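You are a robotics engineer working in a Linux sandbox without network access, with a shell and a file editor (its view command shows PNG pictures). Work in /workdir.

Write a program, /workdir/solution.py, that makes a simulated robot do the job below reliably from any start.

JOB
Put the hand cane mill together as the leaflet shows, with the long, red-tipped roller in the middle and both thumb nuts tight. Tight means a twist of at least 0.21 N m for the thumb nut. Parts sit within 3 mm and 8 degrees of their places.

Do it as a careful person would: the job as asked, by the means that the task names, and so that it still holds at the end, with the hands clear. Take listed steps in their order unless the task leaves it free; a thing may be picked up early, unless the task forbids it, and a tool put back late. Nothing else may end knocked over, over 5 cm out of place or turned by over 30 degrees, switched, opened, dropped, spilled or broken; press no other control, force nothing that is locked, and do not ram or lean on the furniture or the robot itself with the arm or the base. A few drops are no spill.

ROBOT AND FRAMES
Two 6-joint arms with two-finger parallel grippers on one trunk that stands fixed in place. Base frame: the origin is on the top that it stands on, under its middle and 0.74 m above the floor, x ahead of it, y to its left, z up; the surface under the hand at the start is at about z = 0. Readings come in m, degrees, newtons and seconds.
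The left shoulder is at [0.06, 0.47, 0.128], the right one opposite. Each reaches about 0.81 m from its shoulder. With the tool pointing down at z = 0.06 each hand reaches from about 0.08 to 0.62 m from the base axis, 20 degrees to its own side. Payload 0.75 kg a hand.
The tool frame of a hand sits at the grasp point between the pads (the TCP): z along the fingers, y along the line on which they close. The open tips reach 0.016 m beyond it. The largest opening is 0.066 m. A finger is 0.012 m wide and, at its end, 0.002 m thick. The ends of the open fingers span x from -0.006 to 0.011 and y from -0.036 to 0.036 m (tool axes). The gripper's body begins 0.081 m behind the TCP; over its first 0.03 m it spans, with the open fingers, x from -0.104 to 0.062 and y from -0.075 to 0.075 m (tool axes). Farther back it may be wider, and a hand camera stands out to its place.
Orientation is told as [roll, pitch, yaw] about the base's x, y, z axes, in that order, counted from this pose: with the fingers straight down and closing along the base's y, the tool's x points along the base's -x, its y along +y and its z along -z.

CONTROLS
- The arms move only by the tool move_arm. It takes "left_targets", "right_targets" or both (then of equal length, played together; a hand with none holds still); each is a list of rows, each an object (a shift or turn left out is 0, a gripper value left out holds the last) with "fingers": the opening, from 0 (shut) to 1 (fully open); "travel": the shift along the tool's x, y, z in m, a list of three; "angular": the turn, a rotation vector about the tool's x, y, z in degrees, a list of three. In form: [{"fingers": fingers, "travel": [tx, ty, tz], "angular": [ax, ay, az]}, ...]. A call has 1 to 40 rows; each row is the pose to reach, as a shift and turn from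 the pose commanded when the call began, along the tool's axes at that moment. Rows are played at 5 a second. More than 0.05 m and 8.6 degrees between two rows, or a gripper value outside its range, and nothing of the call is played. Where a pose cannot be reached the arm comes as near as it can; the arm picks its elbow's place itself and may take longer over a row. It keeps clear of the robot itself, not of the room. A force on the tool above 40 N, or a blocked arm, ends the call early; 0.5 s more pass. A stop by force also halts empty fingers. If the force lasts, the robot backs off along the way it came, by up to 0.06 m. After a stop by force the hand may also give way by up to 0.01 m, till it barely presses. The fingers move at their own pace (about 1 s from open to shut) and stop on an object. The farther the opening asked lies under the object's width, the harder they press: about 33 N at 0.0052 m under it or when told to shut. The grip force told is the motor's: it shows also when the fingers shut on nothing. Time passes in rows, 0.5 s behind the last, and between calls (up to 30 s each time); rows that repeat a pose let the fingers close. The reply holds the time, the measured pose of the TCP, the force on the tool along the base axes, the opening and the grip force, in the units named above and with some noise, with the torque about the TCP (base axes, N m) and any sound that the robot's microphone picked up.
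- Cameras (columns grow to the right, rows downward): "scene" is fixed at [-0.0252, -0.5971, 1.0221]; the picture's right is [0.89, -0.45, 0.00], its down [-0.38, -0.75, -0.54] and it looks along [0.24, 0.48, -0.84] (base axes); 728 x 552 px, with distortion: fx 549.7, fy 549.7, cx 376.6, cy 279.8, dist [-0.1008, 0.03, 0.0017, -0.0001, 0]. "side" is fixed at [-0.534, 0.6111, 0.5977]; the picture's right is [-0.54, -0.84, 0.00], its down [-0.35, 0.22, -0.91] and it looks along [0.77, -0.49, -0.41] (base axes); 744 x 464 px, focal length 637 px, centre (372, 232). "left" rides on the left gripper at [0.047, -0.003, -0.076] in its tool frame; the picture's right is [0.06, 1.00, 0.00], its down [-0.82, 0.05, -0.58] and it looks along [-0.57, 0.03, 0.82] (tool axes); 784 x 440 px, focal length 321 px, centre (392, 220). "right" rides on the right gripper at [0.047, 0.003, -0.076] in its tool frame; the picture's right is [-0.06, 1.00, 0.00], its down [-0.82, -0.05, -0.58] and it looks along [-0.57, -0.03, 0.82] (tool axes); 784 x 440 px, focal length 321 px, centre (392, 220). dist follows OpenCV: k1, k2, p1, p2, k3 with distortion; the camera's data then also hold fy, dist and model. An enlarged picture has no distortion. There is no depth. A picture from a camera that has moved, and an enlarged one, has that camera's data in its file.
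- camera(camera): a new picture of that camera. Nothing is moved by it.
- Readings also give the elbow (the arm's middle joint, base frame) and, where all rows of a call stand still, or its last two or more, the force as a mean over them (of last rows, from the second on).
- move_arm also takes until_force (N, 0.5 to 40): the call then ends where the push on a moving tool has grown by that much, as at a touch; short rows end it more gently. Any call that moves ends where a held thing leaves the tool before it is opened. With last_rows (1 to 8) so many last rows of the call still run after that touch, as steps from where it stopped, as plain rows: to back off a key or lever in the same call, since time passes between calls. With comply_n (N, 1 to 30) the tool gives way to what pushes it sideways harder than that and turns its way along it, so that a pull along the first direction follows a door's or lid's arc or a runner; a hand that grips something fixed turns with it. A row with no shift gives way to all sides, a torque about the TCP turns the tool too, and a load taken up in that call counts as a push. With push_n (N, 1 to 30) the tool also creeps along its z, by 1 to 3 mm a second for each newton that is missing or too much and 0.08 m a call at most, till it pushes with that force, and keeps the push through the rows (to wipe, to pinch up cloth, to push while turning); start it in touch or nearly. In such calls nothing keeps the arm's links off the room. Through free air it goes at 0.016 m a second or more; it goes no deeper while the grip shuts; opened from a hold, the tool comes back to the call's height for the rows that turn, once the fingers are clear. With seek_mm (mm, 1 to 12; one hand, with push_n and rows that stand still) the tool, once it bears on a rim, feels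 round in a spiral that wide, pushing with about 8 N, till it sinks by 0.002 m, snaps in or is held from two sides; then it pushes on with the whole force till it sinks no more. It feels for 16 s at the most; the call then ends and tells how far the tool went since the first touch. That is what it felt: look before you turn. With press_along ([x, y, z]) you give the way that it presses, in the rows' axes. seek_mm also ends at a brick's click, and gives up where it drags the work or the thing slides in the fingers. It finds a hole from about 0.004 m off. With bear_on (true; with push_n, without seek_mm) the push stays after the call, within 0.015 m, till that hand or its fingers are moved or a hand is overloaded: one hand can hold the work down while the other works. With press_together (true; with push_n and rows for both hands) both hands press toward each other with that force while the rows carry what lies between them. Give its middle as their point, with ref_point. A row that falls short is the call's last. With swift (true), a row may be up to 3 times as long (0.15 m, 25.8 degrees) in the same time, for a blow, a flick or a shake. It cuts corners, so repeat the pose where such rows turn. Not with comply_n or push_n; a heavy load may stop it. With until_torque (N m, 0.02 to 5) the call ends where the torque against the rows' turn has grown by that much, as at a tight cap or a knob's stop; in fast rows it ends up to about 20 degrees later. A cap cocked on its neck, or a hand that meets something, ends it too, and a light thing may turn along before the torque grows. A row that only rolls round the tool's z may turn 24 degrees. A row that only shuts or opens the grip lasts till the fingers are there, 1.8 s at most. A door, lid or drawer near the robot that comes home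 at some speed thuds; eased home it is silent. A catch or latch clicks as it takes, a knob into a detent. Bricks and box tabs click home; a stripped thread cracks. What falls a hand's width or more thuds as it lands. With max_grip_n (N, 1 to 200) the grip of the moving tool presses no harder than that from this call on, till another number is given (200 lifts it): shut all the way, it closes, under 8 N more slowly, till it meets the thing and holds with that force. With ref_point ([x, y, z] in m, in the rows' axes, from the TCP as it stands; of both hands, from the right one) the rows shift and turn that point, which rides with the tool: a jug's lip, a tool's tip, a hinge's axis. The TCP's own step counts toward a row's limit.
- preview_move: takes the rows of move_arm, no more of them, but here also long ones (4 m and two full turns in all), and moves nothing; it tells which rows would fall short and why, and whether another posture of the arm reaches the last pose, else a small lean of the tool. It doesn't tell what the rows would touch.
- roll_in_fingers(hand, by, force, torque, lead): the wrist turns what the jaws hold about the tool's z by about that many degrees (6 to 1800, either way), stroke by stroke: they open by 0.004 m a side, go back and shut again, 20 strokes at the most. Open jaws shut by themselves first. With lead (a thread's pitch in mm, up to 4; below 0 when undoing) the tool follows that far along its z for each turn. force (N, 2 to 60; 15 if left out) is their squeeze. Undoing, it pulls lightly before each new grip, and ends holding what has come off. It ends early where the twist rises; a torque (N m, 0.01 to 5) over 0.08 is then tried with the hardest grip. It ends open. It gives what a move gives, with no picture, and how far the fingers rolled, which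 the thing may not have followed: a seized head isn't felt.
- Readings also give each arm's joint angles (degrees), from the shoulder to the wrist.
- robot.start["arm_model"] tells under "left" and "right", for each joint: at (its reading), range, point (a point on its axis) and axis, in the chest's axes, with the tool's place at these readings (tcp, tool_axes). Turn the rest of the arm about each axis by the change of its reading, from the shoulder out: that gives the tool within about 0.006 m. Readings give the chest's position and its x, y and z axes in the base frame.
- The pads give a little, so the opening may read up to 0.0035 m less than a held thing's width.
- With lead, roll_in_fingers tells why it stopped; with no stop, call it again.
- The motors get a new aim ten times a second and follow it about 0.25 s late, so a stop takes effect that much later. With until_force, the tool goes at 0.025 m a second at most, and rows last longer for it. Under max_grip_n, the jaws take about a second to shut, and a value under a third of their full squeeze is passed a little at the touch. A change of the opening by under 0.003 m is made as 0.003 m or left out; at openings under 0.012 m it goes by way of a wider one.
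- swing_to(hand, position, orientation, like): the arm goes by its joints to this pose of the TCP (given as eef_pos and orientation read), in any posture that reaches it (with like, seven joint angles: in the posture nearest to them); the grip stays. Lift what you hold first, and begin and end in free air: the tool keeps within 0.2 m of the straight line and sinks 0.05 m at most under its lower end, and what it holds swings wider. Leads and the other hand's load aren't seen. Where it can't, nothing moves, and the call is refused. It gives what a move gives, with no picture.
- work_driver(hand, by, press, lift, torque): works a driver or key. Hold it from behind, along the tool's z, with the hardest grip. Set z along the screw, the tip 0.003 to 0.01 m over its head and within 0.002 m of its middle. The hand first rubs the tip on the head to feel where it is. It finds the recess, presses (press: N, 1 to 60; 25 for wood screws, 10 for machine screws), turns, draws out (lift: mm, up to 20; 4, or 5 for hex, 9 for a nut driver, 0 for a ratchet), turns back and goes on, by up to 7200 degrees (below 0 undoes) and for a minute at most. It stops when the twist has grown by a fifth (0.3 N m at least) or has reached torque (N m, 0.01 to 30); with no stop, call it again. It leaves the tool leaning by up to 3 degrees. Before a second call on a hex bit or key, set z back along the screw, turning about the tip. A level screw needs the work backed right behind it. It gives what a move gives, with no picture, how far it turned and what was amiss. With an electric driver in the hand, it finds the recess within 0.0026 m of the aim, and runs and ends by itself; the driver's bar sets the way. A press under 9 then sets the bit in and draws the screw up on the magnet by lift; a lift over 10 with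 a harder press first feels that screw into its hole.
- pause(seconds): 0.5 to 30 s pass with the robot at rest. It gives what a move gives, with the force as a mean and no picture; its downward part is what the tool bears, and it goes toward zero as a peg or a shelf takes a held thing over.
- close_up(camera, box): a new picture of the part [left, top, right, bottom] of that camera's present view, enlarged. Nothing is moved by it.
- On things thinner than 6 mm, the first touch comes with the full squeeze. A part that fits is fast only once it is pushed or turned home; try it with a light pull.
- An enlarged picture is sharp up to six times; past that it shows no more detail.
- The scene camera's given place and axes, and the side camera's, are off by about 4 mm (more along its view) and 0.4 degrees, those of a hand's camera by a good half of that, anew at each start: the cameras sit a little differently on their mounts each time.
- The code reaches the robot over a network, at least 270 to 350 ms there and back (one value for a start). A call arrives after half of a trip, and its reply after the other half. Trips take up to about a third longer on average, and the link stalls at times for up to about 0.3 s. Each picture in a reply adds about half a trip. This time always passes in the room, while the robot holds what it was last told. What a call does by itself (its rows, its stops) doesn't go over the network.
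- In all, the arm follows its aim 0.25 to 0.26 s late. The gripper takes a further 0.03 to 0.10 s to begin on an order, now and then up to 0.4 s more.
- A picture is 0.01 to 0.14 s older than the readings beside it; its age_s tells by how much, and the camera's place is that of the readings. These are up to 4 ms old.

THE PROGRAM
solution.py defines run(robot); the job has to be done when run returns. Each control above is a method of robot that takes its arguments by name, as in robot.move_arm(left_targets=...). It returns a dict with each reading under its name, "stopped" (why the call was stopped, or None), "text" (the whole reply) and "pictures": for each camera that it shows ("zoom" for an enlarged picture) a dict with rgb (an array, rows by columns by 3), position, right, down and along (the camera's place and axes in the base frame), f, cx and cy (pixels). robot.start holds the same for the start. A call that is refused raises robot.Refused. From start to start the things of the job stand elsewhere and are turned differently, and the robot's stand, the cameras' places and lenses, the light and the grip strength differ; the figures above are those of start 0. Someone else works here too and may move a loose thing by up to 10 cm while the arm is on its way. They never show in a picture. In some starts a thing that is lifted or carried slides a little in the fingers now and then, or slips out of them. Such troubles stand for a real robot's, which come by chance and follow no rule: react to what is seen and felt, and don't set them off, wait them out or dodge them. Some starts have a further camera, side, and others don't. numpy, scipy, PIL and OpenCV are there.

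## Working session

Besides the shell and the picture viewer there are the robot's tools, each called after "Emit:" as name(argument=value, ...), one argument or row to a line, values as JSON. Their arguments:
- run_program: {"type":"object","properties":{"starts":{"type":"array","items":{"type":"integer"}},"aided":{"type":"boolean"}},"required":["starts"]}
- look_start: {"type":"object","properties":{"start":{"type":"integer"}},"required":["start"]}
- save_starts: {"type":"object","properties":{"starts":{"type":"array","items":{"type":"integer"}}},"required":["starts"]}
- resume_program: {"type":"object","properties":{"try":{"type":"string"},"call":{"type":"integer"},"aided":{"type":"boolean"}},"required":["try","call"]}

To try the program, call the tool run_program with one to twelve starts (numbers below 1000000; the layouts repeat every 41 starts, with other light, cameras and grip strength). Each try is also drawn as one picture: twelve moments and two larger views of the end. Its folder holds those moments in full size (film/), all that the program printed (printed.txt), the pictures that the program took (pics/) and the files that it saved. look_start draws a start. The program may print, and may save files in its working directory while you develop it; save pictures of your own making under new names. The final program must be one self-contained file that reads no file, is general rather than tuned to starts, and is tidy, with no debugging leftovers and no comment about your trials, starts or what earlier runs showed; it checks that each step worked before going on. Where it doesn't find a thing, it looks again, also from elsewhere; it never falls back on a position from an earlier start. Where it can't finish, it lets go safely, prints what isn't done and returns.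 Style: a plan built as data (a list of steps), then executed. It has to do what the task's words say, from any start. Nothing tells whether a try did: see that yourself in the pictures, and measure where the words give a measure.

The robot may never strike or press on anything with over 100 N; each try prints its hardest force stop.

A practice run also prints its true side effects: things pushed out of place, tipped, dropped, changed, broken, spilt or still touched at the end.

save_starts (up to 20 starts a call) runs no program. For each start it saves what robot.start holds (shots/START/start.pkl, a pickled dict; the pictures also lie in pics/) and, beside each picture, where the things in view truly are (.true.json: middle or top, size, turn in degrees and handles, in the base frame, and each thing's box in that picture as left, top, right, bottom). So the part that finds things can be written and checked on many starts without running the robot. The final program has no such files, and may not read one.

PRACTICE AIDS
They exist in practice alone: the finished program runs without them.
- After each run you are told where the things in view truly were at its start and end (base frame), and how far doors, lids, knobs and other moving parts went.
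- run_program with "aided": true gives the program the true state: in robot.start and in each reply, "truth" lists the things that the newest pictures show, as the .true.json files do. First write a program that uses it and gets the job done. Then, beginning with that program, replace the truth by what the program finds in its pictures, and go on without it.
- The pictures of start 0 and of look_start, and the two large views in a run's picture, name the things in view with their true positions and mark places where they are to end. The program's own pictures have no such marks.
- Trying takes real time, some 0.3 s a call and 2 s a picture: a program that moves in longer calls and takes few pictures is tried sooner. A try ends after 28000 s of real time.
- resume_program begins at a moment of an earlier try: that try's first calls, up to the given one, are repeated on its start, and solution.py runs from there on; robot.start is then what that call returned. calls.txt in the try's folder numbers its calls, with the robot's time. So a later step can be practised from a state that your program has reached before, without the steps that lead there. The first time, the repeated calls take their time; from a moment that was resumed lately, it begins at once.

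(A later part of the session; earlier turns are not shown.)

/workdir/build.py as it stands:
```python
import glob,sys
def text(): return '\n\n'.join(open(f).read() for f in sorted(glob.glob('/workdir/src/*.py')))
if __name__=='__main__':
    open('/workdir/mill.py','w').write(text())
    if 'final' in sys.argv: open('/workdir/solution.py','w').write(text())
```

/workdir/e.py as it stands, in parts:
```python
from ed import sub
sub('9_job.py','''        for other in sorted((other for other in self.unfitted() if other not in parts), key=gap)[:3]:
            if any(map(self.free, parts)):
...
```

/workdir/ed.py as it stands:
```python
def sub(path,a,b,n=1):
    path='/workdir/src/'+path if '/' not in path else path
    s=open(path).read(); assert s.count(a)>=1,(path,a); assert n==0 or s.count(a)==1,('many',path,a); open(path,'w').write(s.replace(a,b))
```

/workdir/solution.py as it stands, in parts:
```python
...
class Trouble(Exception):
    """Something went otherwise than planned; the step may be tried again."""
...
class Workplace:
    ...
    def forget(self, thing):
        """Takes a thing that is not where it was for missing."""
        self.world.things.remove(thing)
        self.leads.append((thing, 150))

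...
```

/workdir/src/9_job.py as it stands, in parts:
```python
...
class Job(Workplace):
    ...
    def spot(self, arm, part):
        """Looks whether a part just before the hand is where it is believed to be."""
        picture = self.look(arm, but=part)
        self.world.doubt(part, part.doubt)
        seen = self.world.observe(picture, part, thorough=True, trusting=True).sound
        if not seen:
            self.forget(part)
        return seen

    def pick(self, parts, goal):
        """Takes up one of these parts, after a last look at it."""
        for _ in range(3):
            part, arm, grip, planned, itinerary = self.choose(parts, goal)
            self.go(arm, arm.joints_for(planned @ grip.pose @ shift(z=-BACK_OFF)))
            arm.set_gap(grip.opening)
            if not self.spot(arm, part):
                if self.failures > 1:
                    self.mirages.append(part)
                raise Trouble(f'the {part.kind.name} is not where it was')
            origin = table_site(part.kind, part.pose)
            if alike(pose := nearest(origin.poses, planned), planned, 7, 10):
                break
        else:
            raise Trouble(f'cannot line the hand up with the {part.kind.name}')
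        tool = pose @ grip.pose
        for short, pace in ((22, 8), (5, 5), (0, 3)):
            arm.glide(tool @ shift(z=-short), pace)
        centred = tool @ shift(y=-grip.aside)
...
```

```bash
cd /workdir && python3 - <<'E'
from ed import sub
sub('9_job.py','''                if self.failures > 1:
                    self.mirages.append(part)
                raise Trouble(f'the {part.kind.name} is not where it was')
''','''                self.distrust(part)
                raise Trouble(f'the {part.kind.name} is not where it was')
''')
sub('9_job.py','''            self.forget(part)
            raise Trouble(f'missed the {part.kind.name}')
''','''            self.forget(part)
            self.distrust(part)
            raise Trouble(f'missed the {part.kind.name}')
''')
sub('9_job.py','''    def pick(self, parts, goal):
''','''    def distrust(self, part):
        """After repeated failures, takes a part that could not be taken up for a mirage."""
        if self.failures > 1:
            self.mirages.append(part)

    def pick(self, parts, goal):
''')
E
python3 build.py && python3 build.py final && cp solution.py final_067.py && awk 'length>120' solution.py; python3 -c "import solution; print(len(solution.PLAN))"; diff final_063.py solution.py; grep -c "workdir\|open(" solution.py
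```

```text
21
1547a1548
>         self.mirages = []   # finds that came to nothing, which searches pass over until one fails
1695a1697
>             self.mirages = []
1711c1713,1714
<         return itertools.filterfalse(self.world.occupied, found)
---
>         return (guess for guess in found if not self.world.occupied(guess)
>                 and all(distance(guess.middle, mirage.middle) > 80 for mirage in self.mirages))
1915a1919,1923
>     def distrust(self, part):
>         """After repeated failures, takes a part that could not be taken up for a mirage."""
>         if self.failures > 1:
>             self.mirages.append(part)
> 
1922a1931
>                 self.distrust(part)
1938a1948
>             self.distrust(part)
2041c2051
<         """Sets their nearest neighbours aside till a hand can get at one of these parts."""
---
>         """Sets their nearest neighbours aside till a hand can get at one of these parts, else takes them as mirages."""
2050c2060,2063
<                 return
---
>                 self.mirages += parts
>                 for part in parts:
>                     self.world.things.remove(part)
>                 raise Trouble(f'cannot get at a {parts[0].kind.name}')
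0
```

Emit:
run_program(
  starts=[145,105],
)

```text
start 145: the program ran to its end; ended at 2677 s after 960 calls; force stops 0; side effects: none; picture: runs/067_start145/film.png
truly, at the start (base frame, m): bronze bush middle [0.268, 0.411, 0.009], turned -171.0 degrees; short roller middle [0.519, 0.255, 0.064], turned 174.0 degrees; gear middle [0.123, -0.137, 0.011], turned -90.0 degrees; bronze bush middle [0.041, 0.114, 0.009], turned -6.0 degrees; long roller middle [0.334, 0.061, 0.075], turned 57.0 degrees; gear middle [0.166, -0.595, 0.011], turned -2.0 degrees; bronze bush middle [0.149, 0.033, 0.009], turned 85.0 degrees; short roller middle [0.121, 0.332, 0.064], turned 17.0 degrees; gear middle [0.215, -0.339, 0.011], turned 134.0 degrees; spacer tube middle [0.384, 0.173, 0.062], turned -92.0 degrees; spacer tube middle [0.383, 0.123, 0.062], turned -92.0 degrees; bridge plate middle [0.418, -0.128, 0.006], turned -89.0 degrees; crank middle [0.5, -0.39, 0.037], turned -160.0 degrees; thumb nut middle [0.324, -0.272, 0.009], turned -93.0 degrees; thumb nut middle [0.256, -0.455, 0.009], turned -5.0 degrees; draining block middle [0.387, 0.263, 0.02], turned -92.0 degrees
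truly, at the end (base frame, m): short roller middle [0.25, -0.05, 0.084], turned 105.0 degrees; gear middle [0.25, -0.05, 0.138], turned 165.0 degrees; bronze bush middle [0.25, -0.149, 0.118], turned 87.0 degrees; long roller middle [0.25, -0.1, 0.095], turned 30.0 degrees; gear middle [0.25, -0.149, 0.138], turned 135.0 degrees; short roller middle [0.25, -0.149, 0.084], turned -45.0 degrees; gear middle [0.25, -0.1, 0.138], turned 150.0 degrees; spacer tube middle [0.25, -0.205, 0.07], turned -129.0 degrees; spacer tube middle [0.25, 0.006, 0.07], turned -123.0 degrees; bridge plate middle [0.25, -0.099, 0.115], turned -90.0 degrees; crank middle [0.25, -0.153, 0.184], turned -90.0 degrees; thumb nut middle [0.25, 0.005, 0.13], turned -60.0 degrees; thumb nut middle [0.25, -0.205, 0.13], turned -32.0 degrees
Trying to fit the left gear: right arm stopped: stopped in row 9 (right hand): the held thing left the tool; the commanded pose is now the measured one
Trying to fit the left gear: right arm stopped: stopped in row 9 (right hand): the held thing left the tool; the commanded pose is now the measured one
Trying to fit the crank: the crank will not go home
The mill is together.

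start 105: the program ran to its end; ended at 2413 s after 878 calls; force stops 0; side effects: none; picture: runs/067_start105/film.png
truly, at the start (base frame, m): bronze bush middle [0.392, -0.011, 0.009], turned -125.0 degrees; short roller middle [0.247, 0.404, 0.064], turned 41.0 degrees; gear middle [0.321, -0.324, 0.011], turned -172.0 degrees; bronze bush middle [0.086, 0.068, 0.009], turned 75.0 degrees; long roller middle [0.054, 0.21, 0.075], turned -30.0 degrees; gear middle [0.191, -0.215, 0.011], turned 113.0 degrees; bronze bush middle [0.498, 0.232, 0.009], turned 77.0 degrees; short roller middle [0.563, 0.426, 0.064], turned -132.0 degrees; gear middle [0.415, -0.408, 0.011], turned 174.0 degrees; spacer tube middle [0.402, 0.177, 0.062], turned -89.0 degrees; spacer tube middle [0.403, 0.127, 0.062], turned -89.0 degrees; bridge plate middle [0.476, -0.104, 0.006], turned -94.0 degrees; crank middle [0.318, -0.448, 0.037], turned 85.0 degrees; thumb nut middle [0.161, 0.037, 0.009], turned -137.0 degrees; thumb nut middle [0.182, -0.343, 0.009], turned 54.0 degrees; draining block middle [0.4, 0.267, 0.02], turned -89.0 degrees
truly, at the end (base frame, m): bronze bush middle [0.3, 0.0, 0.118], turned 176.0 degrees; short roller middle [0.3, 0.0, 0.084], turned 0.0 degrees; gear middle [0.3, -0.05, 0.138], turned -150.0 degrees; bronze bush middle [0.3, -0.099, 0.118], turned 161.0 degrees; long roller middle [0.3, -0.05, 0.095], turned 30.0 degrees; gear middle [0.3, 0.0, 0.138], turned 120.0 degrees; bronze bush middle [0.3, -0.05, 0.118], turned -117.0 degrees; short roller middle [0.3, -0.099, 0.084], turned 60.0 degrees; gear middle [0.3, -0.099, 0.138], turned -60.0 degrees; spacer tube middle [0.3, -0.155, 0.07], turned 69.0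 degrees; spacer tube middle [0.3, 0.055, 0.07], turned -97.0 degrees; bridge plate middle [0.3, -0.049, 0.115], turned -90.0 degrees; crank middle [0.3, -0.103, 0.183], turned -90.0 degrees; thumb nut middle [0.3, 0.055, 0.13], turned -15.0 degrees; thumb nut middle [0.3, -0.155, 0.13], turned -113.0 degrees
Trying to fit the right spacer tube: right arm stopped: stopped in row 9 (right hand): the held thing left the tool; the commanded pose is now the measured one
Trying to fit the bridge plate: the bridge plate is not where it was
Trying to fit the middle gear: right arm stopped: stopped in row 7 (right hand): the held thing left the tool; the commanded pose is now the measured one
The mill is together.
```

View /workdir/runs/067_start145/film.png

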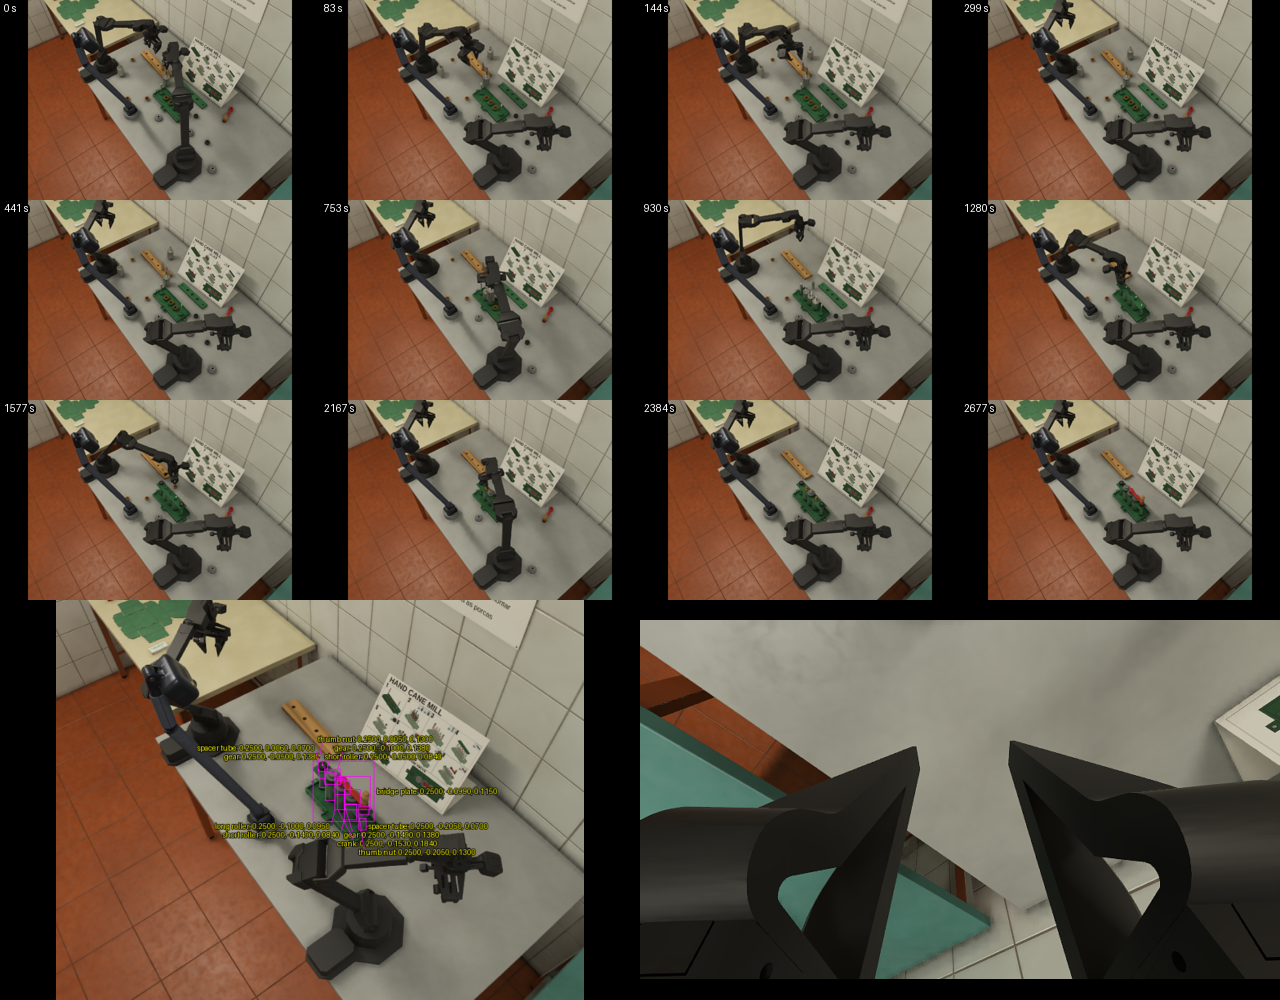

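```bash
cd /workdir && cmp solution.py runs/067_start145/solution.py && echo "delivered file = file that ran"; grep -nE "^(import|from) " solution.py | tr '\n' ';'; grep -cE "open\(|pickle|workdir|imwrite" solution.py
```

```text
delivered file = file that ran
10:import contextlib;11:import functools;12:import itertools;13:import math;14:import re;15:from collections import Counter;16:from dataclasses import dataclass, replace;18:import cv2;19:import numpy as np;20:from scipy.linalg import block_diag;21:from scipy.spatial import ConvexHull;22:from scipy.spatial.transform import Rotation;0
```

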